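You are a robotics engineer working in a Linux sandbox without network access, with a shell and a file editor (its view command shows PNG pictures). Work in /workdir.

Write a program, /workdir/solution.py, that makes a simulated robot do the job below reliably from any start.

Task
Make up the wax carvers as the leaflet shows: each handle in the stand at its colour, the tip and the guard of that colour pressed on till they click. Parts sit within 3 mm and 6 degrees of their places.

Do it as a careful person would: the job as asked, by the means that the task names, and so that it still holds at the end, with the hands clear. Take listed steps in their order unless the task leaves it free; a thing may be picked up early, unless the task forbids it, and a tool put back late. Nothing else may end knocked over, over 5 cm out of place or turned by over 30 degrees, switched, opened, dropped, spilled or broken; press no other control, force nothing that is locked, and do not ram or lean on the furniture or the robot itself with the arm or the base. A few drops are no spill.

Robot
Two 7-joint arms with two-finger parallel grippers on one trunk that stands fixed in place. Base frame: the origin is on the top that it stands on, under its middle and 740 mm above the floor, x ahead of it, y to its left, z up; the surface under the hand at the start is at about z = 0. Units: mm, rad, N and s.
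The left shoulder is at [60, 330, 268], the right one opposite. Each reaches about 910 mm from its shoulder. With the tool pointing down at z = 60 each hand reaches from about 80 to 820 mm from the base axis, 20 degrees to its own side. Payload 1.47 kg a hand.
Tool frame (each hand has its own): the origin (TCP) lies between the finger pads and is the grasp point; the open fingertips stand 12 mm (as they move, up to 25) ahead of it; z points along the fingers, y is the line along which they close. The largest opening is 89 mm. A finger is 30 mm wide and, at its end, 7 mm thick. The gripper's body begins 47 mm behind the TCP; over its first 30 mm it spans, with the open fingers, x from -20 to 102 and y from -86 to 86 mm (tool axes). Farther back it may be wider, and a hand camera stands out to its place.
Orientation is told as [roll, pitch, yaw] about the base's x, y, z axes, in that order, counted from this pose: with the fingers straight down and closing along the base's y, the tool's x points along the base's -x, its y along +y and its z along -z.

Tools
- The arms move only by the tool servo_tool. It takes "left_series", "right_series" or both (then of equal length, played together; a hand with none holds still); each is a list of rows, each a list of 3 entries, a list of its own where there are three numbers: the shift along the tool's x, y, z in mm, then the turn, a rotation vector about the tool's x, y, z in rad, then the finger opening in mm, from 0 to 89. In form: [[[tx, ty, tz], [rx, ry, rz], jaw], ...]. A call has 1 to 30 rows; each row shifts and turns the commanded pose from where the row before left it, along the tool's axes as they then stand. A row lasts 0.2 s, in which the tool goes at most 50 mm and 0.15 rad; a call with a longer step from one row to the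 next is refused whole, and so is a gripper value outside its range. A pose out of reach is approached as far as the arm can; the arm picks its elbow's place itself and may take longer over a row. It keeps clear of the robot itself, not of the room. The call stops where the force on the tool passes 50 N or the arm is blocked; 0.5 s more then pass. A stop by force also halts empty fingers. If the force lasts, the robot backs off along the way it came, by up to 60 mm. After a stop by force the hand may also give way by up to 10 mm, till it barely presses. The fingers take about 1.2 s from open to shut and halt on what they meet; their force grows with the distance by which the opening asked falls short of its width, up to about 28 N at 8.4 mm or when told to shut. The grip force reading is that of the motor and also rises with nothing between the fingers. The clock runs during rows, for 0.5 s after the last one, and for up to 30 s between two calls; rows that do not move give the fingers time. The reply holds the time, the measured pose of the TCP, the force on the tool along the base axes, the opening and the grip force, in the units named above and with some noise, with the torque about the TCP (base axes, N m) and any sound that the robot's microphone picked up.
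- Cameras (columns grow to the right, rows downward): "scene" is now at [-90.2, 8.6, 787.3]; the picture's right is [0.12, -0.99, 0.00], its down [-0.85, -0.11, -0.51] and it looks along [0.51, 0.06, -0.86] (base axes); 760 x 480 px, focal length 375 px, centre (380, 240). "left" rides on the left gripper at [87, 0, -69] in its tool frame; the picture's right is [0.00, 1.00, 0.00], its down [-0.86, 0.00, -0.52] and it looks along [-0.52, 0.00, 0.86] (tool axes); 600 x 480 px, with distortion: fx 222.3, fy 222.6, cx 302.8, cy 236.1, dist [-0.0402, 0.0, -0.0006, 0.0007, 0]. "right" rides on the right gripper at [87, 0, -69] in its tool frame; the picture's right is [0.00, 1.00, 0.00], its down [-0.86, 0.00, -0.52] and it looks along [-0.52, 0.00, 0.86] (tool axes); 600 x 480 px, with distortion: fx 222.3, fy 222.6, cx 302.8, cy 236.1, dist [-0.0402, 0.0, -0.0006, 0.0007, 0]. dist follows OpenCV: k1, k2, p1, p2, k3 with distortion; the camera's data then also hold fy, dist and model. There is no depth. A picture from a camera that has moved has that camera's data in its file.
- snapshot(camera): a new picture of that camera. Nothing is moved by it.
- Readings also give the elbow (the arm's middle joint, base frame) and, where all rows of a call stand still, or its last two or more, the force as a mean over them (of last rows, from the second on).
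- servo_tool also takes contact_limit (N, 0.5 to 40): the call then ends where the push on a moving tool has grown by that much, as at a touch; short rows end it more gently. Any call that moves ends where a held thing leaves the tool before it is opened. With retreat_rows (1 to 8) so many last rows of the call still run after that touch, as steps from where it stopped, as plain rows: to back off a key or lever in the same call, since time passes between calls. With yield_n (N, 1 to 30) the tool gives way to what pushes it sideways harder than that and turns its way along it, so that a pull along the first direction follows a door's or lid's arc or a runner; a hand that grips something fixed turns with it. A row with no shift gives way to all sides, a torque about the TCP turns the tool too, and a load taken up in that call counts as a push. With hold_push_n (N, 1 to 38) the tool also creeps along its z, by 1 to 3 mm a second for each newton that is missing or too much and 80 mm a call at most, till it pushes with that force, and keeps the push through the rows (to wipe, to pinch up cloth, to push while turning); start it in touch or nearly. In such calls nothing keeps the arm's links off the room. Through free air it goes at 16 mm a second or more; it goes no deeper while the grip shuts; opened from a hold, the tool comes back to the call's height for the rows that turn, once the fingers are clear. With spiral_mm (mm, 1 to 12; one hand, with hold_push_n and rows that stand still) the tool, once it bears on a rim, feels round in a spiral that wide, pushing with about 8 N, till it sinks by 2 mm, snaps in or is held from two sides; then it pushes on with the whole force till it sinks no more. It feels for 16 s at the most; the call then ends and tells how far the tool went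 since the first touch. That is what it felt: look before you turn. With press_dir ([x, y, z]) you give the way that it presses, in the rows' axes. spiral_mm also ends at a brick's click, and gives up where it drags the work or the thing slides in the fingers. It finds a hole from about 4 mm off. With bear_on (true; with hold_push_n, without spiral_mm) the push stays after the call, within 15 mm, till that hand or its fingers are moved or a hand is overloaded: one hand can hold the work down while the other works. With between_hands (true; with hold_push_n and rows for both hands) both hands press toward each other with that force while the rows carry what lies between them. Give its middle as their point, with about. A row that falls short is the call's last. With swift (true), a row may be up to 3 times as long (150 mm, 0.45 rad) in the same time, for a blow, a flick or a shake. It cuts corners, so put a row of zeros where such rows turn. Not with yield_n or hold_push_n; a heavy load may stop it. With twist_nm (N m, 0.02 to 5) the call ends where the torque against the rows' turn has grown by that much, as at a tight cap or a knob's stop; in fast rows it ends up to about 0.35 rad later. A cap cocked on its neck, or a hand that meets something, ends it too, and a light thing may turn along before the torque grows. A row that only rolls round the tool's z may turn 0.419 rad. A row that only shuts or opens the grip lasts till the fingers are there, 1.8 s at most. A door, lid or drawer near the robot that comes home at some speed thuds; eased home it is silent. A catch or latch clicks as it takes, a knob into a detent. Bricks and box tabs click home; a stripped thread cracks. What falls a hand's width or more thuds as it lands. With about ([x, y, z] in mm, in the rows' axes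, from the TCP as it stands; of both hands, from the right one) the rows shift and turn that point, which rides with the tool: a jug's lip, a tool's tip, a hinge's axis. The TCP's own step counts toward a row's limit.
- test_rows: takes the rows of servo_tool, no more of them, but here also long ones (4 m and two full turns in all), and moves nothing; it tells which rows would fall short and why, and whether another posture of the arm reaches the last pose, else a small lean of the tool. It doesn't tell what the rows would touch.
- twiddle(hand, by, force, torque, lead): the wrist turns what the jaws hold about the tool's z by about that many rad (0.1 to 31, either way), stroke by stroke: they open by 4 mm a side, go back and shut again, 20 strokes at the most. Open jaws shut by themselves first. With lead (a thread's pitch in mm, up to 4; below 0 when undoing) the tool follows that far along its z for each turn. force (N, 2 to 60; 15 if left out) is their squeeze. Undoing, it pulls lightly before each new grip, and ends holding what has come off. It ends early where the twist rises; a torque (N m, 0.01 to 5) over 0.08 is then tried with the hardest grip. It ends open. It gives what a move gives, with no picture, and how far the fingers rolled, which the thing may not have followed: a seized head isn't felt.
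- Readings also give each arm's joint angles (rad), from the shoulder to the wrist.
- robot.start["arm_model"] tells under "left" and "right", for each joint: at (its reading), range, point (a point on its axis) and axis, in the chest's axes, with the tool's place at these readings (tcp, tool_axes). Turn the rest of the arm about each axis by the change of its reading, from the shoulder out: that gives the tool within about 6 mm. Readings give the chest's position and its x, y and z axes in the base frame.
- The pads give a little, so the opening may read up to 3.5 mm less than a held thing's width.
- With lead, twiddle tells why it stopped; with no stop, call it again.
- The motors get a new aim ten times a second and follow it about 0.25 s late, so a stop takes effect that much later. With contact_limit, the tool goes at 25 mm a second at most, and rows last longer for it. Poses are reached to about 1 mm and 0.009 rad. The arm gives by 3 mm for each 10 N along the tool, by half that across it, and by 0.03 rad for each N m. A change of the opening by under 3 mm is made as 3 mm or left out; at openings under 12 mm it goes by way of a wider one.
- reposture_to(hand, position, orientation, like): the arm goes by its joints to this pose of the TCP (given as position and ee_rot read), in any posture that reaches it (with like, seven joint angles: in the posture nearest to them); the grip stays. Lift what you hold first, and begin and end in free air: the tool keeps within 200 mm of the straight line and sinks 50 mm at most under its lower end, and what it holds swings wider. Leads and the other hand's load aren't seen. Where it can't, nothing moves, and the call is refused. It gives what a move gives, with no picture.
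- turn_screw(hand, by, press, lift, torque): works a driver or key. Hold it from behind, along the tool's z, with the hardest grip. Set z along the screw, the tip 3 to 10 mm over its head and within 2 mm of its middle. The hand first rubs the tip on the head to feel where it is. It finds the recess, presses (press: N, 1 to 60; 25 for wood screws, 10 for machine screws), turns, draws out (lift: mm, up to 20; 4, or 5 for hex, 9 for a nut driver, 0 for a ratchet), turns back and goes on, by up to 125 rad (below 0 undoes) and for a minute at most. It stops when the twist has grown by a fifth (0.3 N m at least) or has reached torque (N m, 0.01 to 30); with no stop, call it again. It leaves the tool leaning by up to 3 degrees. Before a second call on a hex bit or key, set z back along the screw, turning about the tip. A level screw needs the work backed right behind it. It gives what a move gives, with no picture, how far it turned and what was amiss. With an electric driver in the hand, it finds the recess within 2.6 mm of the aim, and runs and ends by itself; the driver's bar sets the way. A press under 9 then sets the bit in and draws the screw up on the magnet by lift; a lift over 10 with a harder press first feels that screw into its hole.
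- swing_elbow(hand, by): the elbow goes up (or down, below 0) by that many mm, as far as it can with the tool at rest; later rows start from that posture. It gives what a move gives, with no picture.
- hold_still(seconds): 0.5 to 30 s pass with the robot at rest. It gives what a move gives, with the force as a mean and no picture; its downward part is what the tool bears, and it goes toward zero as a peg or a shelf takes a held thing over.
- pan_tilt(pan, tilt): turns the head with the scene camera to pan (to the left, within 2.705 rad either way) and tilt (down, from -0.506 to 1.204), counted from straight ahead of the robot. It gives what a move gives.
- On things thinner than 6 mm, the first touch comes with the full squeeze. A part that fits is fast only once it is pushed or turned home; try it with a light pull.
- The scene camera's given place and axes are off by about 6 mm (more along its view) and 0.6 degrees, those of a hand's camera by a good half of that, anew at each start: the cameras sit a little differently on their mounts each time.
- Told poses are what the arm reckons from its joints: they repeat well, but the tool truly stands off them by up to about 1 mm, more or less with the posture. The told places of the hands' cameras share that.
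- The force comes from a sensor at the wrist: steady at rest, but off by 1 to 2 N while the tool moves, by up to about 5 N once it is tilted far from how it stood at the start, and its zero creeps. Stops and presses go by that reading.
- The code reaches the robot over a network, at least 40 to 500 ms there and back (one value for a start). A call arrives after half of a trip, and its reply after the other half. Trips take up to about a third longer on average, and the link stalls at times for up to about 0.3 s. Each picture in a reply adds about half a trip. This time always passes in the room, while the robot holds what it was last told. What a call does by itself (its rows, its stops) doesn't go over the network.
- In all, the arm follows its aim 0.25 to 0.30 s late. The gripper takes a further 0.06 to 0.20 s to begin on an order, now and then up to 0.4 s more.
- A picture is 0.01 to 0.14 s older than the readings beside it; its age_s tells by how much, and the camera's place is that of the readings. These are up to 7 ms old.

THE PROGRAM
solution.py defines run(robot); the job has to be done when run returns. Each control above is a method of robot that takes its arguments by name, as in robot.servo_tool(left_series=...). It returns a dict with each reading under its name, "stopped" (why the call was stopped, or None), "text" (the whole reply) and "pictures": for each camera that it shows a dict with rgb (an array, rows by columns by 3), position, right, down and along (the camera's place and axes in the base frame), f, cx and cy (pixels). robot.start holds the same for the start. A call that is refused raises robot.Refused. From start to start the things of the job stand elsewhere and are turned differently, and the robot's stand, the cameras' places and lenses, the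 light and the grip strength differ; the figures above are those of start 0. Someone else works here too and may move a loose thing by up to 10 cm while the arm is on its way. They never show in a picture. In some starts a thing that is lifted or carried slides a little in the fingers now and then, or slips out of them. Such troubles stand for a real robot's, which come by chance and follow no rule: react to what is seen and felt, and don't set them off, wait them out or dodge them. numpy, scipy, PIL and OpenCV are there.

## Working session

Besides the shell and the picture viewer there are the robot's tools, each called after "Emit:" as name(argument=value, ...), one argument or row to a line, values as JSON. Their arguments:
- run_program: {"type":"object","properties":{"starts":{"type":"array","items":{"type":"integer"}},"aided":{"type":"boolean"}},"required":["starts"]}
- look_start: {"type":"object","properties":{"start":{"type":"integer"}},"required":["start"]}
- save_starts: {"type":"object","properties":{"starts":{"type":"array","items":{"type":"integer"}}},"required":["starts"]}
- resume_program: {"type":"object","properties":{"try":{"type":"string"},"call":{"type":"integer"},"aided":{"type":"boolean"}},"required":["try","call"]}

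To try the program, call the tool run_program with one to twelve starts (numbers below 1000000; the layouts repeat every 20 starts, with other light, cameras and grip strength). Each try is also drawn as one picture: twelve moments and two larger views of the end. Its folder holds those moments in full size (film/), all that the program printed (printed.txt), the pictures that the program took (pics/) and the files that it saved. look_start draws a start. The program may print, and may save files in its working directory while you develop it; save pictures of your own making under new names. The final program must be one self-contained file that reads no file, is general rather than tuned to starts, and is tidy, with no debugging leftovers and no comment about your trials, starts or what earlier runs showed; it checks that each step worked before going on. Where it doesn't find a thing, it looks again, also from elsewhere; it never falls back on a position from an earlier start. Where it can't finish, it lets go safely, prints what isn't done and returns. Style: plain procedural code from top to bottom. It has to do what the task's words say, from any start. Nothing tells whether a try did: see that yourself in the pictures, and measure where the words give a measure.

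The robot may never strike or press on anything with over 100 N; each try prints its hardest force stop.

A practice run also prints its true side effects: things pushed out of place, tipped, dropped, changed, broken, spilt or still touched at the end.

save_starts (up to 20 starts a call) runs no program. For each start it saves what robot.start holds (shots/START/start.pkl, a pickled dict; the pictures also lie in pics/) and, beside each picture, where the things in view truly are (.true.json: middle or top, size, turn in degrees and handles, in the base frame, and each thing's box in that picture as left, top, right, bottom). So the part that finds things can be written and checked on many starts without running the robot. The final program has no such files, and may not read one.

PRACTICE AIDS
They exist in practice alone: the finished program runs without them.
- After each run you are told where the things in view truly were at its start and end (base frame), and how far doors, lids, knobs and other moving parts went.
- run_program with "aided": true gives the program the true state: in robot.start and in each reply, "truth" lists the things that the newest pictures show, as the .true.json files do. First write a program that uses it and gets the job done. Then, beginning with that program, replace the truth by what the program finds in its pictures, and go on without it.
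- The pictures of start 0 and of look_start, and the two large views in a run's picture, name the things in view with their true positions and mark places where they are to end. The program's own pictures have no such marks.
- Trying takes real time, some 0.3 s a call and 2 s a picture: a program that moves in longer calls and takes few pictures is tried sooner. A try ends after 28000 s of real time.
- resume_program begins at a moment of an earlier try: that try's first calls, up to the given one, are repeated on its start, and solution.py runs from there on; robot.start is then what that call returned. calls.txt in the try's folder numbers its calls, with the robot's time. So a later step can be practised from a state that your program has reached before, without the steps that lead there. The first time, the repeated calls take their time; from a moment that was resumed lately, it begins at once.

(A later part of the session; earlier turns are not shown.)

```bash
cd /workdir && cat src/20_arm.py src/30_move.py src/50_room.py
```

```text
# ---------------------------------------------------------------- the robot's shape and postures

# Rods (joints before it, one end, other end, radius) of the left arm with all joints at zero, from its shoulder.
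ARM_RODS = [(0, (0, 0, -240), (0, 0, -110), 48), (0, (15, 0, -234), (15, 0, -186), 47), (1, (0, 0, -100), (0, 15, 0), 50),
            (2, (0, 0, 0), (0, -85, 0), 48), (2, (0, -85, 0), (0, -85, 125), 48), (2, (0, -85, 125), (0, 0, 125), 48),
            (3, (0, 0, 150), (10, -10, 290), 48), (3, (10, -10, 290), (52, 0, 293), 48),
            (4, (52, 0, 293), (52, 75, 293), 45), (4, (52, 75, 293), (-25, 75, 400), 42),
            (4, (-25, 75, 400), (-25, 0, 400), 42), (4, (-25, 0, 400), (-25, 0, 520), 42),
            (5, (-25, 0, 520), (-25, 55, 635), 40), (6, (-25, 0, 635), (-101, 0, 625), 44),
            (6, (-101, 0, 625), (-101, 0, 710), 42)]
CAMERA_POST = np.vstack([beads((0, 0, 110), (-150, 0, 720), 42), beads((0, 0, 0), (0, 0, 50), 50), beads((-140, 0, 760), (-100, 0, 780), 85)]
                        + [beads((-100, side, 97), (62, side, 97), 17) for side in (-20, 0, 20)])
# The gripper's body with its camera, in the tool's axes.
PALM = np.vstack([beads((x, -40, -59), (x, 40, -59), 13) for x in (-11, 11)]
                 + [beads((0, -24, z), (0, 24, z), radius) for z, radius in ((-80, 31), (-105, 35), (-130, 38))]
                 + [beads((40, 0, -120), (85, 0, -90), 9), beads((95, -4, -83), (95, 4, -83), 20), beads((-40, 0, -92), (-40, 0, -112), 23)])


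def finger_balls(jaw):
    """The two fingers and their links, in the tool's axes."""
    half, back = jaw / 2, 13 * (jaw / 89) ** 2.5
    rods = [beads((-11.5, half + 3.5, z - back), (11.5, half + 3.5, z - back), 3.5, 4) for z in (21.5, 16.5)]
    rods += [beads((-9, half + 6.5, z - back), (9, half + 6.5, z - back), 6.5, 6) for z in (9, 0, -9)]
    rods += [beads((x, half + 13, -20 - back), (x, 0.4 * half + 16, -44), 9) for x in (-6, 6)]
    rods.append(beads((0, half + 15, -22 - back), (0, 0.85 * half + 45, -44 - 2 * back), 8))
    one = np.vstack(rods)
    return np.vstack([one, one * [1, -1, 1, 1]])


def read_arm_model(hand):
    """Turns the told joint axes back to the zero posture, from which all others are reckoned."""
    start = link["robot"].start
    told = start["arm_model"][hand]
    axes, shift = np.eye(3), np.array([0, 0, start["chest position"][2]], float)
    points, directions = [], []
    for point, axis, angle in zip(told["point"], told["axis"], told["at"]):
        points.append(axes @ point + shift)
        directions.append(np.round(axes @ axis))
        undo = turn(-angle * unit(axes @ axis))
        axes, shift = undo @ axes, undo @ (shift - points[-1]) + points[-1]
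    mirror = np.array([1, np.sign(points[0][1]), 1])
    rods = [beads(points[0] + mirror * a, points[0] + mirror * b, radius, radius) for _, a, b, radius in ARM_RODS]
    arms[hand] = {"points": np.array(points), "directions": np.array(directions), "range": np.array(told["range"]),
                  "tcp": axes @ told["tcp"] + shift, "tool": np.round(axes @ np.array(told["tool_axes"]).T),
                  "balls": np.vstack(rods), "owner": np.repeat([rod[0] for rod in ARM_RODS], [len(r) for r in rods]),
                  "load": NO_BALLS, "trail": [], "refused": []}


def link_frames(hand, postures):
    """How each link is turned and shifted from the zero posture; postures has a row of seven angles each."""
    arm = arms[hand]
    axes, shifts = [np.tile(np.eye(3), (len(postures), 1, 1))], [np.zeros((len(postures), 3))]
    for point, direction, angles in zip(arm["points"], arm["directions"], np.transpose(postures)):
        axes.append(axes[-1] @ turn(angles[:, None] * direction))
        shifts.append(shifts[-1] + (axes[-2] - axes[-1]) @ point)
    return np.stack(axes, 1), np.stack(shifts, 1)


def postures_for(hand, position, axes):
    """The family of postures that give a tool pose, taken along the last joint's angle."""
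    arm = arms[hand]
    shoulder, sense = arm["points"][0], arm["directions"][0, 2]
    upper, fore = arm["points"][3] - shoulder, arm["points"][5] - arm["points"][3]
    q7 = np.arange(-2.95, 2.96, 0.04)
    wrist_axes = axes @ arm["tool"].T @ turn(-sense * q7[:, None] * Z)
    reach = position - wrist_axes @ (arm["tcp"] - arm["points"][5]) - shoulder
    bend = ((reach ** 2).sum(1) - upper @ upper - fore @ fore) / (2 * np.linalg.norm(upper) * np.linalg.norm(fore))
    q4 = np.arccos(np.clip(bend, -1, 1)) + np.arctan2(upper[0], upper[2]) - np.arctan2(fore[0], fore[2])
    elbow = turn(q4[:, None] * Y)
    line, line_zero, hinge = unit(reach), unit(upper + elbow @ fore), wrist_axes @ Y
    along = (line_zero * (elbow @ Z)).sum(1)
    side_zero = unit(elbow @ Z - along[:, None] * line_zero)
    tip = (line * hinge).sum(1)
    first = unit(hinge - tip[:, None] * line)
    share = -along * tip / np.sqrt(np.maximum((1 - along ** 2) * (1 - tip ** 2), 1e-12))
    solved = (np.abs(bend) < 0.995) & (np.abs(share) < 1)
    found = []
    for sign in (1, -1):
        side = share[:, None] * first + sign * np.sqrt(np.maximum(1 - share ** 2, 0))[:, None] * np.cross(line, first)
        ball = np.stack([line, side, np.cross(line, side)], 2) @ np.stack([line_zero, side_zero, np.cross(line_zero, side_zero)], 1)
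        rest = np.swapaxes(ball @ elbow, 1, 2) @ wrist_axes
        q5, q6 = sense * np.arctan2(-rest[:, 0, 1], rest[:, 1, 1]), np.arctan2(-rest[:, 2, 0], rest[:, 2, 2])
        for flip in (1, -1):
            q1 = sense * np.arctan2(flip * ball[:, 1, 2], flip * ball[:, 0, 2])
            q2 = flip * np.arccos(np.clip(ball[:, 2, 2], -1, 1))
            q3 = sense * np.arctan2(flip * ball[:, 2, 1], -flip * ball[:, 2, 0])
            found.append(np.column_stack([q1, q2, q3, q4, q5, q6, q7])[solved])
    found = np.vstack(found)
    erect = found[(np.abs(found[:, 1]) < 0.12) & (np.abs(found[:, 2]) < 1.7)]   # with the upper arm upright, joint 1 can do the work of joint 3
    erect[:, :3] = np.column_stack([erect[:, 0] + erect[:, 2], erect[:, 1] * np.cos(erect[:, 2]), 0 * erect[:, 2]])
    found = np.vstack([found[(np.abs(found[:, 1]) > 0.12) | (np.abs(found[:, 2]) < 0.7)], erect])
    return found[within_range(hand, found) & (np.abs(found[:, [0, 2, 4]]) < [2.3, 1.5, 1.7]).all(1) & (found[:, 1] < 1.35)
                 & (found[:, 5] > 0.1) & (found[:, 5] < 2.55)]


def within_range(hand, postures, margin=0.07):
    limits = arms[hand]["range"]
    return ((postures > limits[:, 0] + margin) & (postures < limits[:, 1] - margin)).all(1)


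def follow(hand, posture, position, axes):
    """The postures that the arm passes on a straight move of its tool; None if it can't get there."""
    arm, passed = arms[hand], [np.array(posture, float)]
    for _ in range(120):
        turns, shifts = (part[0] for part in link_frames(hand, passed[-1][None]))
        tcp = turns[7] @ arm["tcp"] + shifts[7]
        error = np.r_[(position - tcp) / 200, turn_between(turns[7] @ arm["tool"], axes)]
        if np.linalg.norm(error) < 0.004:
            return np.array(passed) if within_range(hand, np.array(passed), 0.03).all() else None
        directions = np.einsum("nij,nj->ni", turns[:7], arm["directions"])
        levers = tcp - np.einsum("nij,nj->ni", turns[:7], arm["points"]) - shifts[:7]
        jacobian = np.vstack([np.cross(directions, levers).T / 200, directions.T])
        step = jacobian.T @ np.linalg.solve(jacobian @ jacobian.T + 1e-4 * np.eye(6), error)
        passed.append(passed[-1] + step * min(1, 0.08 / np.abs(step).max()))
    return None


def arm_balls(hand, postures, jaw):
    """The balls of the arm's links, and those of its hand with the load, in each posture."""
    arm = arms[hand]
    turns, shifts = link_frames(hand, postures)
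    links = np.einsum("nkij,kj->nki", turns[:, arm["owner"]], arm["balls"][:, :3]) + shifts[:, arm["owner"]]
    gripper = placed(np.vstack([PALM, finger_balls(jaw)[::3], arm["load"]]), arm["tcp"], arm["tool"])
    carried = gripper[:, :3] @ np.swapaxes(turns[:, 7], 1, 2) + shifts[:, 7, None]
    return tuple(np.concatenate([centres, np.broadcast_to(radii[:, None], centres.shape[:2] + (1,))], 2)
                 for centres, radii in ((links, arm["balls"][:, 3]), (carried, gripper[:, 3])))


# ---------------------------------------------------------------- planning and making moves

PARKED = np.array([-0.1, -0.55, 0, 1.75, 0, 1.9, 0])


def command(name, **arguments):
    """Calls the robot; keeps its readings and whether it heard a click."""
    reply = getattr(link["robot"], name)(**arguments)
    if "left_position" in reply:
        link["reply"] = reply
    link["clicked"] |= any("snap" in line or "click" in line for line in reply["text"].splitlines() if line.startswith("heard"))
    return reply


def measured_pose(hand):
    reply = link["reply"]
    return np.array(reply[hand + "_position"], float), Rotation.from_euler("xyz", reply[hand + "_ee_rot"]).as_matrix() @ TOOL_DOWN


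def posture(hand):
    return np.array(link["reply"][hand + "_joint angles"], float)


def pose_of(hand, angles):
    turns, shifts = link_frames(hand, np.array([angles]))
    return turns[0, 7] @ arms[hand]["tcp"] + shifts[0, 7], turns[0, 7] @ arms[hand]["tool"]


def thing_gap(balls, but=None):
    """Least gap between balls (..., n, 4) and the room with everything in it, but for one part."""
    return np.minimum(gap_to_solids(balls, solids()), gap_to_balls(balls, np.vstack([NO_BALLS, *map(part_balls, resting_parts(but))])))


def bulk(hand, angles, jaw=None):
    """The balls of an arm in a posture, without its fingers and load unless an opening is given. The robot keeps well off its feet."""
    links, gripper = arm_balls(hand, np.array([angles]), jaw or 0)
    return np.vstack([links[0] + np.outer(arms[hand]["owner"] <= 1, [0, 0, 0, 16]), gripper[0, :len(PALM) if jaw is None else None]])


def body_gap(hand, postures, jaw, other=None):
    """Least gap of an arm to the room and to the rest of the robot; the hand's gap to the things is left out."""
    links, gripper = arm_balls(hand, postures, jaw)
    owner = arms[hand]["owner"]
    rest = other if other is not None else bulk(OTHER[hand], posture(OTHER[hand]), arms[OTHER[hand]]["jaw"])
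    swinging = np.concatenate([links[:, owner >= 2], gripper], 1)
    outer = np.concatenate([links[:, owner >= 5], gripper], 1)
    return np.minimum.reduce([thing_gap(links[:, owner >= 2]), gap_to_balls(swinging, CAMERA_POST),
                              gap_to_balls(swinging, rest), gap_to_balls(outer, links[:, owner <= 2]) - 16])


def was_refused(hand, postures):
    """Which postures are much like one to which the robot would not go."""
    return np.any([np.abs(postures - refused).max(-1) < 0.2 for refused in arms[hand]["refused"]] + [np.zeros(len(postures), bool)], axis=0)


def plan_posture(hand, poses, jaw=None, other=None, least=8.0):
    """A posture at the first pose from which straight moves lead clear through all the others; else None."""
    jaw = arms[hand]["jaw"] if jaw is None else jaw
    options = postures_for(hand, *poses[-1])
    if len(options) == 0:
        return None
    options = options[::1 + len(options) // 50]
    gaps = body_gap(hand, options, jaw, other)
    cost = (np.maximum(45 - gaps, 0) / 15) ** 2 + 0.5 * (options[:, [2, 4]] ** 2).sum(1) + 0.1 * np.abs(options - posture(hand)).sum(1)
    cost += 20 * np.maximum(options[:, 3] - 2.98, 0) + 2 * np.maximum(0.35 - options[:, 5], 0)
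    for index in [i for i in np.argsort(cost) if gaps[i] > least][:12:2]:
        passed = options[index][None]
        for pose in poses[::-1]:
            onward = follow(hand, passed[-1], *pose)
            if onward is None:
                break
            passed = np.vstack([passed, onward])
        else:
            if body_gap(hand, passed, jaw, other).min() > least and within_range(hand, passed[-1:])[0] and not was_refused(hand, passed[-1:])[0]:
                return passed[-1]
    return None


def sweep_is_clear(hand, a, b):
    """Whether the way by the joints from a to b leaves room enough; near its ends, no more is asked for than there is."""
    span = np.abs(b - a).max()
    share = np.linspace(0, 1, int(span / 0.07) + 3)
    postures, jaw = a + share[:, None] * (b - a), arms[hand]["jaw"]
    gaps = np.minimum(body_gap(hand, postures, jaw), thing_gap(arm_balls(hand, postures, jaw)[1]))
    asked = np.minimum(np.minimum(gaps[0] + 12 * span * share, gaps[-1] + 12 * span * (1 - share)) - 2, 20)
    return gaps[-1] > 3 and (gaps >= asked).all()


def waypoints(hand, start, goal):
    """Clear postures that might lead from one posture to another, the likeliest first."""
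    raised = [follow(hand, end, pose_of(hand, end)[0] + rise * Z, pose_of(hand, end)[1]) for rise in (50, 120) for end in (start, goal)]
    vias = [passed[-1] for passed in raised if passed is not None] + arms[hand]["trail"][-6:]
    vias += [np.array([swing, lean, 0, bend, 0, np.pi - lean - bend, (start[6] + goal[6]) / 2])
             for swing in ((start[0] + goal[0]) / 2, start[0], goal[0], 0.0) for lean, bend in ((-0.5, 2.0), (-0.7, 2.3), (-0.2, 1.6), (-0.7, 1.6))]
    vias += list(start + DICE.uniform(0, 1, (30, 7)) * (goal - start) + DICE.normal(0, 0.25, (30, 7)))
    vias.sort(key=lambda via: np.linalg.norm(via - start) + np.linalg.norm(via - goal))
    vias += [end + DICE.normal(0, spread, 7) for spread in np.linspace(0.1, 0.5, 90) for end in (start, goal)]
    vias, jaw = np.array(vias), arms[hand]["jaw"]
    vias = vias[within_range(hand, vias, 0.2) & (vias[:, 1] > min(-0.8, start[1], goal[1])) & (np.abs(vias[:, 5] - 1.25) < 1.15) & ~was_refused(hand, vias)]
    return vias[np.minimum(body_gap(hand, vias, jaw), thing_gap(arm_balls(hand, vias, jaw)[1])) > 22]


def route(hand, goal, detour):
    """Postures to pass on the way to the goal posture, or None. Ways are grown from both ends until they meet."""
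    start = posture(hand)
    if not detour and sweep_is_clear(hand, start, goal):
        return [goal]
    trees = [[start]], [[goal]]
    for via in waypoints(hand, start, goal) if sweep_is_clear(hand, goal, goal) else ():
        joined = []
        for tree in trees:
            nearest = tree[:1] + sorted(tree[1:], key=lambda way: 0.3 * len(way) + np.abs(way[-1] - via).max())[:2]
            joined.append(next((way + [via] for way in nearest if sweep_is_clear(hand, way[-1], via)), None))
            if joined[-1]:
                tree.append(joined[-1])
        if all(joined):
            return joined[0][1:] + joined[1][-2::-1]
    return None


def legs(hand, a, b):
    """Postures that cut the way by the joints from a to b into legs on which the tool keeps near a straight line, as the robot asks."""
    (start, _), (middle, _), (end, _) = (pose_of(hand, angles) for angles in (a, (a + b) / 2, b))
    if np.abs(b - a).max() < 2.2 and np.linalg.norm(middle - (start + end) / 2) < 100 and middle[2] > min(start[2], end[2]) - 20:
        return [b]
    return legs(hand, a, (a + b) / 2) + legs(hand, (a + b) / 2, b)


def reposture(hand, angles):
    """Moves an arm by its joints. Returns whether it took the posture asked for."""
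    position, axes = pose_of(hand, angles)
    try:
        reply = command("reposture_to", hand=hand, position=position.tolist(), like=angles.tolist(),
                        orientation=Rotation.from_matrix(axes @ TOOL_DOWN).as_euler("xyz").tolist())
    except link["robot"].Refused:
        arms[hand]["refused"] = arms[hand]["refused"][-5:] + [angles]
        return False
    arms[hand]["trail"].append(angles)
    arms[hand].update(parked=False, aim=measured_pose(hand) if reply["stopped"] else (position, axes))
    if reply["stopped"]:
        raise RuntimeError(f"the {hand} arm was {reply['stopped']}")
    return np.abs(posture(hand) - angles).max() < 0.5


def go_to_posture(hand, goal):
    """Returns whether the arm found a clear way there. Where the robot doesn't go as asked, a new way is planned."""
    for detour in (False, True, True) if goal is not None else ():
        way = route(hand, goal, detour)
        if way is None:
            break
        if all(reposture(hand, angles) for a, b in zip([posture(hand)] + way, way) for angles in legs(hand, a, b)):
            return True
        if np.linalg.norm(measured_pose(hand)[0] - pose_of(hand, goal)[0]) < 5 and np.abs(posture(hand) - goal)[3:].max() < 0.5:
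            return True
    return False


def travel(hand, poses):
    """Goes to the first pose, in a posture from which straight moves lead on through the others. Returns whether it could."""
    for _ in range(2):
        goal = plan_posture(hand, poses)
        if go_to_posture(hand, goal):
            return True
        if goal is None or not was_refused(hand, goal[None])[0]:
            break
    return False


def park(hand):
    """Raises an arm on its own side, out of the other's way and the head camera's view; the other goes first if it bars the way."""
    for each in (hand, OTHER[hand], hand):
        if not arms[hand].get("parked") and not arms[each].get("parked"):
            arms[each]["parked"] = go_to_posture(each, PARKED)
    if not arms[hand]["parked"]:
        raise RuntimeError(f"the {hand} arm has no clear way up")


def nearer_hand(place):
    return "left" if place[1] > 0 else "right"


def outward(hand, place):
    """The heading from an arm's foot to a place."""
    return np.arctan2(*(place - arms[hand]["points"][0])[1::-1])


def hand_balls(hand, pose, jaw=None):
    return placed(np.vstack([PALM, finger_balls(arms[hand]["jaw"] if jaw is None else jaw), arms[hand]["load"]]), *pose)


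def rows_between(start, goal, jaw, step):
    (position, axes), (target, target_axes) = start, goal
    rotvec = axes.T @ turn_between(axes, target_axes)
    count = int(np.ceil(max(np.linalg.norm(target - position) / step, np.linalg.norm(rotvec) / 0.12, 1)))
    return [[((axes @ turn(rotvec * i / count)).T @ (target - position) / count).tolist(), (rotvec / count).tolist(), float(jaw)]
            for i in range(count)]


def glide(hand, position, axes=None, step=30.0, **options):
    """Moves the tool in a straight line. Returns why it stopped short, or None; a stop is a failure unless it was asked for."""
    arm = arms[hand]
    goal = (np.asarray(position, float), arm["aim"][1] if axes is None else axes)
    rows = rows_between(arm["aim"], goal, arm["jaw"], step)
    arm["parked"] = False
    for first in range(0, len(rows), 30):
        reply = command("servo_tool", **{hand + "_series": rows[first:first + 30]}, **options)
        if reply["stopped"]:
            arm["aim"] = measured_pose(hand)
            if not options:
                raise RuntimeError(f"the {hand} hand was {reply['stopped']}")
            return reply["stopped"]
    arm["aim"] = goal
    return None


def set_jaw(hand, jaw):
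    arms[hand]["jaw"] = float(jaw)
    return command("servo_tool", **{hand + "_series": [[[0, 0, 0], [0, 0, 0], float(jaw)]]})[hand + "_width"]



# ---------------------------------------------------------------- the room and the stand

def find_room(view):
    """Finds the stand, roughly, and the room round it in a picture of the head camera. Returns whether it did."""
    grid = level_grid((300, 0), (280, 450), STAND_TOP, 3)
    wood = sample(view, share(view, "wood") - share(view, "table"), grid)
    score, middle, angle = best_match(wood, grid, np.radians(np.arange(50, 131, 4)), 150, slab_pattern(250, 72, 12))
    world["stand"] = {"middle": middle, "angle": angle}
    world["solids"]["stand"] = block(middle, angle, 290, 90, STAND_TOP)
    return score > 0.9 and find_walls(view)


def find_walls(view):
    """Finds the walls at the table's edges and the leaflet that stands behind the stand. Returns whether it saw the table."""
    grid = level_grid((380, 0), (520, 1000), 0, 4)
    table = sample(view, share(view, "table"), grid)
    labels, _ = ndimage.label(ndimage.binary_opening(table > 0.5, iterations=2))
    top = grid[np.isin(labels, np.flatnonzero(np.bincount(labels.ravel()) > 1500)[1:])]
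    if len(top) == 0:
        return False
    back, left = np.percentile(top[:, :2], 99.8, axis=0)
    world["solids"].update({"back wall": np.array([[-1, 0, 0, 10 - back]]), "left wall": np.array([[0, -1, 0, 10 - left]])})

    def foot_pattern(along, aside):
        near = (np.abs(along) < LEAFLET_WIDTH / 2 + 40) & (np.abs(aside) < 24)
        return near * np.where((np.abs(along) < LEAFLET_WIDTH / 2) & (aside < 0), 1.0, -1.0)
    middle = world["stand"]["middle"]
    behind = (grid[..., 0] > middle[0] + 60) & (grid[..., 0] < back - 80) & (np.abs(grid[..., 1] - middle[1]) < 300)
    score, foot, angle = best_match(-table, grid, np.radians(np.arange(66, 115, 2)), 260, foot_pattern, behind - 1.0)
    if score > 0.4:
        row, away = heading(angle), heading(angle - np.pi / 2)
        face = Z * np.sin(LEAFLET_LEAN) - away * np.cos(LEAFLET_LEAN)
        world["solids"]["leaflet"] = np.array([[*face, face @ foot + 6], [*row, row @ foot + LEAFLET_WIDTH / 2 + 8],
                                               [*-row, LEAFLET_WIDTH / 2 + 8 - row @ foot], [*Z, LEAFLET_HEIGHT], [*away, away @ foot + 200]])
    return True


def stand_holes(middle, angle):
    return np.array([middle[0], middle[1], STAND_TOP]) + np.outer(np.arange(-2, 3) * HOLE_PITCH, heading(angle))


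def spots(view, grid, span):
    """How much the colour on a level grid differs from that all round."""
    rgb = np.clip(sample(view, view["rgb"], grid), 0, 254).astype(np.uint8)
    return np.abs(np.log((rgb + 8.0) / (cv2.medianBlur(rgb, span) + 8.0))).sum(2)


def hole_pixels(view):
    """The pixels of the middles of the stand's five holes, or None."""
    def pattern(along, aside):
        beside = np.abs(along) - np.clip(np.round(np.abs(along) / HOLE_PITCH), 0, 2) * HOLE_PITCH
        edge = np.minimum(np.hypot(beside, aside), np.hypot(beside, aside - DOT_OFFSET)) - 6.5
        return np.clip(-edge, -1, 1) * (edge < 4)
    stand = world["stand"]
    matches = []
    for level in STAND_TOP + np.array([0, -7, 7, -14, 14]):
        grid = level_grid(stand["middle"], (90, 170), level, 1.5)
        near = np.linalg.norm(grid - stand["middle"], axis=-1) < 50
        matches.append(best_match(np.minimum(spots(view, grid, 19), 1), grid, stand["angle"] + np.radians(np.arange(-4.5, 4.6, 1.5)),
                                  (40, 110), pattern, near - 1.0))
    score, middle, angle = max(matches, key=lambda match: match[0])
    holes = stand_holes(middle, angle) + (middle[2] - STAND_TOP) * Z
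    if score < 0.25 or not in_picture(view, holes, 14).all():
        return None
    for hole in holes:
        for _ in range(3):
            patch = level_grid(hole, 11, hole[2], 0.25)
            rgb, radius = sample(view, view["rgb"], patch), np.linalg.norm(patch - hole, axis=-1)
            differs = np.linalg.norm(rgb - np.median(rgb[(radius > 9) & (radius < 11)], axis=0), axis=-1)
            labels, count = ndimage.label((differs > 0.5 * np.percentile(differs[radius < 6], 80)) & (radius < 9.5))
            if count:
                hole[:] = patch[ndimage.binary_fill_holes(labels == 1 + np.argmax(np.bincount(labels.ravel())[1:]))].mean(0)
    return project(view, holes)


def fit_mount(views, stand_known=False):
    """Works out how a camera sits on its mount, and where it sees the stand, from its views of the holes. None if they disagree."""
    seen = [(view, pixels) for view, pixels in ((view, hole_pixels(view)) for view in views) if pixels is not None]
    stand = world["stand"]
    rough = np.r_[stand["middle"][:2], stand["angle"]]

    def misses(guess):
        holes = stand_holes(guess[:2], guess[2])
        return np.r_[np.ravel([project(remounted(view, guess[3:]), holes) - pixels for view, pixels in seen]),
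                     guess[3:] * 0.3 / [4, 4, 8, 0.008, 0.008, 0.008], (guess[:3] - rough) * [1, 1, 100] * (10 if stand_known else 0.001)]
    if len(seen) < (1 if stand_known else 3):
        return None
    fit = least_squares(misses, np.r_[rough, np.zeros(6)], loss="soft_l1", f_scale=0.4, x_scale=[1, 1, 0.01, 1, 1, 1, 0.005, 0.005, 0.005])
    return fit.x if np.percentile(np.abs(fit.fun[:-9]), 75) < 0.8 else None


def calibrate(hand):
    """Looks at the stand from several sides to learn the hand camera's true place and the stand's. Returns the views."""
    views = []
    for distance, swing in ((200, 0), (180, 1.3), (180, -1.3), (330, 0), (230, 0.7), (230, -0.7), (260, 1.8), (260, -1.8)):
        view = look_at(hand, world["stand"]["middle"], distance, swing)
        views += [view] if view else []
        fit = fit_mount(views) if len(views) >= 4 else None
        if fit is not None:
            world["mounts"][hand], arms[hand]["holes"] = fit[3:], stand_holes(fit[:2], fit[2])
            world["stand"].update(middle=arms[hand]["holes"][2], angle=fit[2])
            world["solids"]["stand"] = block(fit[:2], fit[2], 254, 64, STAND_TOP)
            return [remounted(view, fit[3:]) for view in views]
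    raise RuntimeError(f"the {hand} camera doesn't find the stand's holes")


def read_dots(views):
    """Which hole goes with which colour, from the dots in front of the holes."""
    stand = world["stand"]
    dots = stand_holes(stand["middle"], stand["angle"]) + DOT_OFFSET * heading(stand["angle"] + np.pi / 2)
    patches = np.array([level_grid(dot, 2.5, STAND_TOP, 1.25).reshape(-1, 3) for dot in dots])
    hues = np.hstack([cv2.cvtColor((sample(view, view["rgb"], patches) / 255) ** 2.2, cv2.COLOR_RGB2HSV)[..., 0] for view in views])
    off = np.array([np.median(np.abs((hues - LOOKS[colour][0] + 180) % 360 - 180), axis=1) / LOOKS[colour][1] for colour in COLOURS])
    order = linear_sum_assignment(off)[1]
    if off[np.arange(5), order].max() > 2:
        raise RuntimeError("the stand's colour dots can't be read")
    world["hole"] = dict(zip(COLOURS, order))
```

```bash
cd /workdir && cat dev/v11.py | head -60; cat dev/drop.py; cat dev/sum.sh; sed -n 1,60p dev/t_drop.py; ls runs 2>/dev/null | tail -5; ls
```

```text
exec(open('/workdir/dev/off.py').read())
NM=dict(red='ball', brown='needle', yellow='loop', blue='hook', purple='spoon')
for run in sorted(r.split('/')[-1] for r in glob.glob('/workdir/runs/02[59]_*')):
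    out=[]
    for k in keeps(run):
        p=k['part']
        if k['tag'] in('search','refresh') and p['kind']=='tip' and 'foot' in p and p['axis'][2]<0.8:
            V=views_of(k); T=[t for v in V for t in v['truth'] if t['name']==NM[p['colour']]+' tip']
            if k['tag']=='refresh': p=refit(p,V)
            e=min([np.linalg.norm(p['foot']+27*p['axis']-t['centre']) for t in T],default=999)
            V=sharpest(V,middle_of(p))
            out.append((e>25,f"{k['tag'][0]}{p['colour'][:2]}:{100*match_of(p,V):.0f}/{100*match_of(dict(p,looks=('paint',)),V):.0f}/{100*match_of(dict(p,looks=('steel',)),V):.0f}"))
    print(run,'TRUE',' '.join(s for f,s in out if not f)); print('     FALSE',' '.join(s for f,s in out if f))

# forced drops (development only)
_R = np.random.default_rng(); _DROP = {}
_CHANCE = dict(handle=0.35, tip=0.8, guard=0.6)
_reposture0 = reposture
def reposture(hand, angles):
    part = next((p for p in world["parts"].values() if p.get("hand") == hand), None)
    if part is not None:
        key = part["kind"], part["colour"]
        _DROP.setdefault(key, _R.uniform() < _CHANCE[part["kind"]])
        if _DROP[key] and _R.uniform() < (0.9 if is_end_on(part["grip"]) else 0.5):
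            _DROP[key] = False
            mid = posture(hand) + _R.uniform(0.15, 0.95) * (angles - posture(hand))
            _reposture0(hand, mid)
            position, axes = arms[hand]["aim"]
            way = unit((pose_of(hand, angles)[0] - position) * [1, 1, 0])
            step = 12 * way * (min(thing_gap(hand_balls(hand, (position + k * way, axes))) for k in (20, 40, 60)) > 15)
            command("servo_tool", **{hand + "_series": [[(axes.T @ step).tolist(), [0, 0, 0], WIDTH[part["kind"]] + 12.0]] * 4})
            arms[hand]["aim"] = measured_pose(hand)
            _say(' FORCED DROP', name_of(part), 'at', measured_pose(hand)[0])
            command("hold_still", seconds=1.0)
            set_jaw(hand, 0)
            raise RuntimeError("forced drop")
    return _reposture0(hand, angles)
_find_parts0 = find_parts
def find_parts(parts, views, middle=(320, 0), reach=(360, 620)):
    _find_parts0(parts, views, middle, reach)
    if "hole" in world and any(p["tries"] for p in world["parts"].values()):
        for p in parts:
            _say(' search', name_of(p), *((middle_of(p), p['axis'].round(2).tolist(), round(p['match'], 2), _err(p, views)) if 'foot' in p else ['NOT FOUND', _err(dict(p, foot=p['last'] * [1, 1, 0], axis=X), views)]))
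            if len(views) <= 4: _keep('search', p, views)
#!/bin/bash
# usage: sum.sh RUN  -> the unusual lines of each start's log
cd /workdir
for d in $(ls -d runs/$1_start* | sort -t t -k3 -n); do echo "--- $d $(tail -1 $d/log.txt)"; grep -E "try [2-9]|!! take_on|LOST|lost|False$|lowered False|pressed False|stays|set down|on top|watch|seen.*False|Error|short|reach|thud|left the|REFUSED|DEVIATED|FORCED|search" $d/log.txt | grep -v "lowered True" | cut -c1-${2:-170} | head -${3:-25}; done
_n=__name__; __name__='x'
exec(open('/workdir/dev/t_plan.py').read())
from collections import Counter
def lay(p,R,n):
    r=painted_length(p)[2]
    for _ in range(999):
        mid=np.array([R.uniform(90,520),R.uniform(-450,450),r]); ax=heading(R.uniform(0,7))
        if p['kind']=='guard' and R.uniform()<0.7: mid[:2]=world['boards']['guard board']['foot'][:2]+R.normal(0,70,2)
        roll=np.cross(Z,ax); dist=R.choice([0,40,200]); last=None
        for s in np.arange(0,dist+1,1.0):
            p.update(foot=mid+s*roll-ax*np.mean(painted_length(p)[:2]),axis=ax); B=part_balls(p)+[0,0,0.5,0]
            base=np.vstack([CAMERA_POST]+[beads((60,y,0),(60,y,10),62) for y in(-330,330)])
            if min(gap_to_solids(B,[s for k,s in enumerate(solids()) if k]),gap_to_balls(B,np.vstack([base]+[part_balls(q) for q in resting_parts(p)])))<0 or not 20<middle_of(p)[0]<600: break
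            last=p['foot']
        if last is not None: p['foot']=last; return
if _n=='__main__':
  C=Counter()
  for n in sys.argv[1:]:
    R=np.random.default_rng(int(n))
    for k in ('handle','tip','guard'):
      for rep in range(4):
        world_of(n)
        order=list(SHAPES)
        for q in world['parts'].values():
            if order.index(q['kind'])<order.index(k) or q['kind']==k and R.uniform()<0.5: q.update(foot=hole_of('left',q)+SEAT[q['kind']]*Z,axis=Z)
        p=world['parts'][k,COLOURS[R.integers(5)]]; lay(p,R,n); t0=time.time(); o=plan_pick(p)
        RR=[]; mid0=middle_of(p)
        while (o is None or o[0]>14) and len(RR)<6:
            r=plan_nudge(p,o[0]-2 if o else 99)
            if r is None: break
            RR.append('pr'[r[1]]+str(round(float(np.linalg.norm(r[4]['foot']-p['foot']))))); p.update(r[4]); o=plan_pick(p)
        if RR: print(n,k,mid0.round()[:2],RR,'->',o and (round(o[0]),o[2]),round(time.time()-t0))
        C[k,o[2] if o else None]+=1
        if o is None:
            B=part_balls(p); near={**{a:gap_to_solids(B,[s]) for a,s in world['solids'].items() if a!='table'},**{a:gap_to_solids(B,board_solids(b)) for a,b in world['boards'].items()},'part':gap_to_balls(B,np.vstack([part_balls(q) for q in resting_parts(p)]))}
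            a=min(near,key=near.get); print(n,k,middle_of(p).round()[:2],p['axis'].round(1)[:2],a,round(float(near[a])),'options',len(pick_options(p)),round(time.time()-t0),flush=True)
  print(sorted(C.items(),key=str))
028_start79
029_start41
029_start49
029_start53
029_start55
dev
pics
runs
shots
solution.py
src
start0
```

```bash
cd /workdir && python3 dev/v11.py 2>&1 | tail -20; sed -n 1,50p dev/t_plan.py
```

```text
025_start46 TRUE spu:44/53/35 rpu:61/61/62 rpu:60/60/61 rpu:61/61/60 rpu:60/60/60
     FALSE 
025_start49 TRUE sye:51/43/59 rye:66/65/67 sbl:54/60/46 rre:46/47/45 rbl:62/64/60 rre:48/46/51 rbl:64/64/64 rre:49/46/52 rbl:62/65/60 rre:47/46/49 rbl:61/64/57
     FALSE sbr:47/41/52 rbr:35/24/47 rbr:34/23/46 rbr:33/22/45 rbr:35/20/50
025_start53 TRUE sre:58/57/58 sbl:43/52/33 rbl:62/61/64 rye:41/31/51 rye:67/64/70 rre:46/39/53 rre:48/43/52 rre:49/45/54 rre:52/47/57
     FALSE sbr:37/28/46 sye:34/10/58 rye:22/2/44 rbr:37/21/55 rbr:39/26/53 rbr:41/26/58 rbr:38/23/54
025_start55 TRUE 
     FALSE rye:38/37/39 rye:39/39/39 rye:37/34/41 rye:38/36/39
029_start41 TRUE sre:50/52/47 sye:41/39/43 spu:57/58/57 rpu:61/61/61 rre:60/66/54 rre:67/64/70 rye:67/64/70 rye:69/65/74
     FALSE 
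029_start49 TRUE sbr:52/62/42 sye:43/43/43 rbr:64/71/55 sbl:57/64/50 rbl:60/63/57 spu:60/61/60 rye:55/53/56 rye:56/54/58 sye:38/27/49 rpu:59/63/55 rpu:64/62/67 rbl:53/64/40 sbl:61/62/59 rye:38/28/50 sye:42/33/52 sye:51/44/57 sye:63/58/68
     FALSE sye:35/33/37 rye:5/0/9 rbl:7/0/15 rye:9/0/19 rye:6/0/13 rye:17/1/33
029_start53 TRUE sbr:34/31/38 sbl:42/51/33 spu:52/50/53 rpu:63/59/68 rpu:61/54/69 rpu:62/55/70 rpu:64/57/71 rbr:60/61/59 rbr:56/61/50 rbr:18/0/37 sbr:62/67/57 rbr:54/63/45 rye:68/65/71 rbl:64/67/60 rbl:63/66/60
     FALSE sye:37/27/47 sbl:34/26/42 rbl:33/31/35 rbl:19/12/26 sbl:36/50/20 rbl:25/12/39 sbl:41/28/54
029_start55 TRUE spu:52/54/49 rpu:65/66/64 spu:64/61/67
     FALSE rpu:20/0/40
exec(open('/workdir/dev/off.py').read())
def world_of(n):
    shot(n if int(n)<40 else 20); W=pickle.load(open(f'/workdir/dev/worlds/{n}.pkl','rb')); world.update(W['world'])
    for h in HANDS:
        arms[h]['holes']=stand_holes(world['stand']['middle'],world['stand']['angle']); link['reply'][h+'_joint angles']=PARKED.copy()
    for p in world['parts'].values(): p['failed']=[]
    world['hole']=dict(yellow=0,blue=1,red=2,purple=3,brown=4)
if __name__=='__main__':
  for n in sys.argv[1:]:
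    world_of(n); t0=time.time(); line=[]
    for k in ('handle','tip','guard'):
        todo=[world['parts'][k,c] for c in COLOURS]; out=[]
        while todo:
            plans=[(plan_pick(p),p) for p in (todo if k=='guard' else todo[:1])]
            o,p=min(plans,key=lambda x:x[0][0] if x[0] else 99); todo=[q for q in todo if q is not p]
            if o is None: out.append('NONE'+str(middle_of(p).round())); 
            else:
                g=o[3]; pitch=np.degrees(np.arctan2(g[1][0],-g[1][2])); s=f"{o[1][0]}{o[0]:.0f}"
                if abs(pitch)%90>1 and abs(pitch)%90<89: s+=f"p{pitch:.0f}"
                if o[2]=='move': s+='MOVE'+('e' if o[4]>60 else '')
                if o[2]=='pass':
                    m=plan_meeting(o[1],p,g); s+=f"z{pose_of(o[1],m[0])[0][2]/50:.0f}"+('t' if m[2][1][2]>-.99 else '')
                out.append(s)
            p.update(foot=hole_of('left',p)+SEAT[k]*Z,axis=Z)
        line.append(' '.join(out))
    print(n,' | '.join(line),round(time.time()-t0),flush=True)
```

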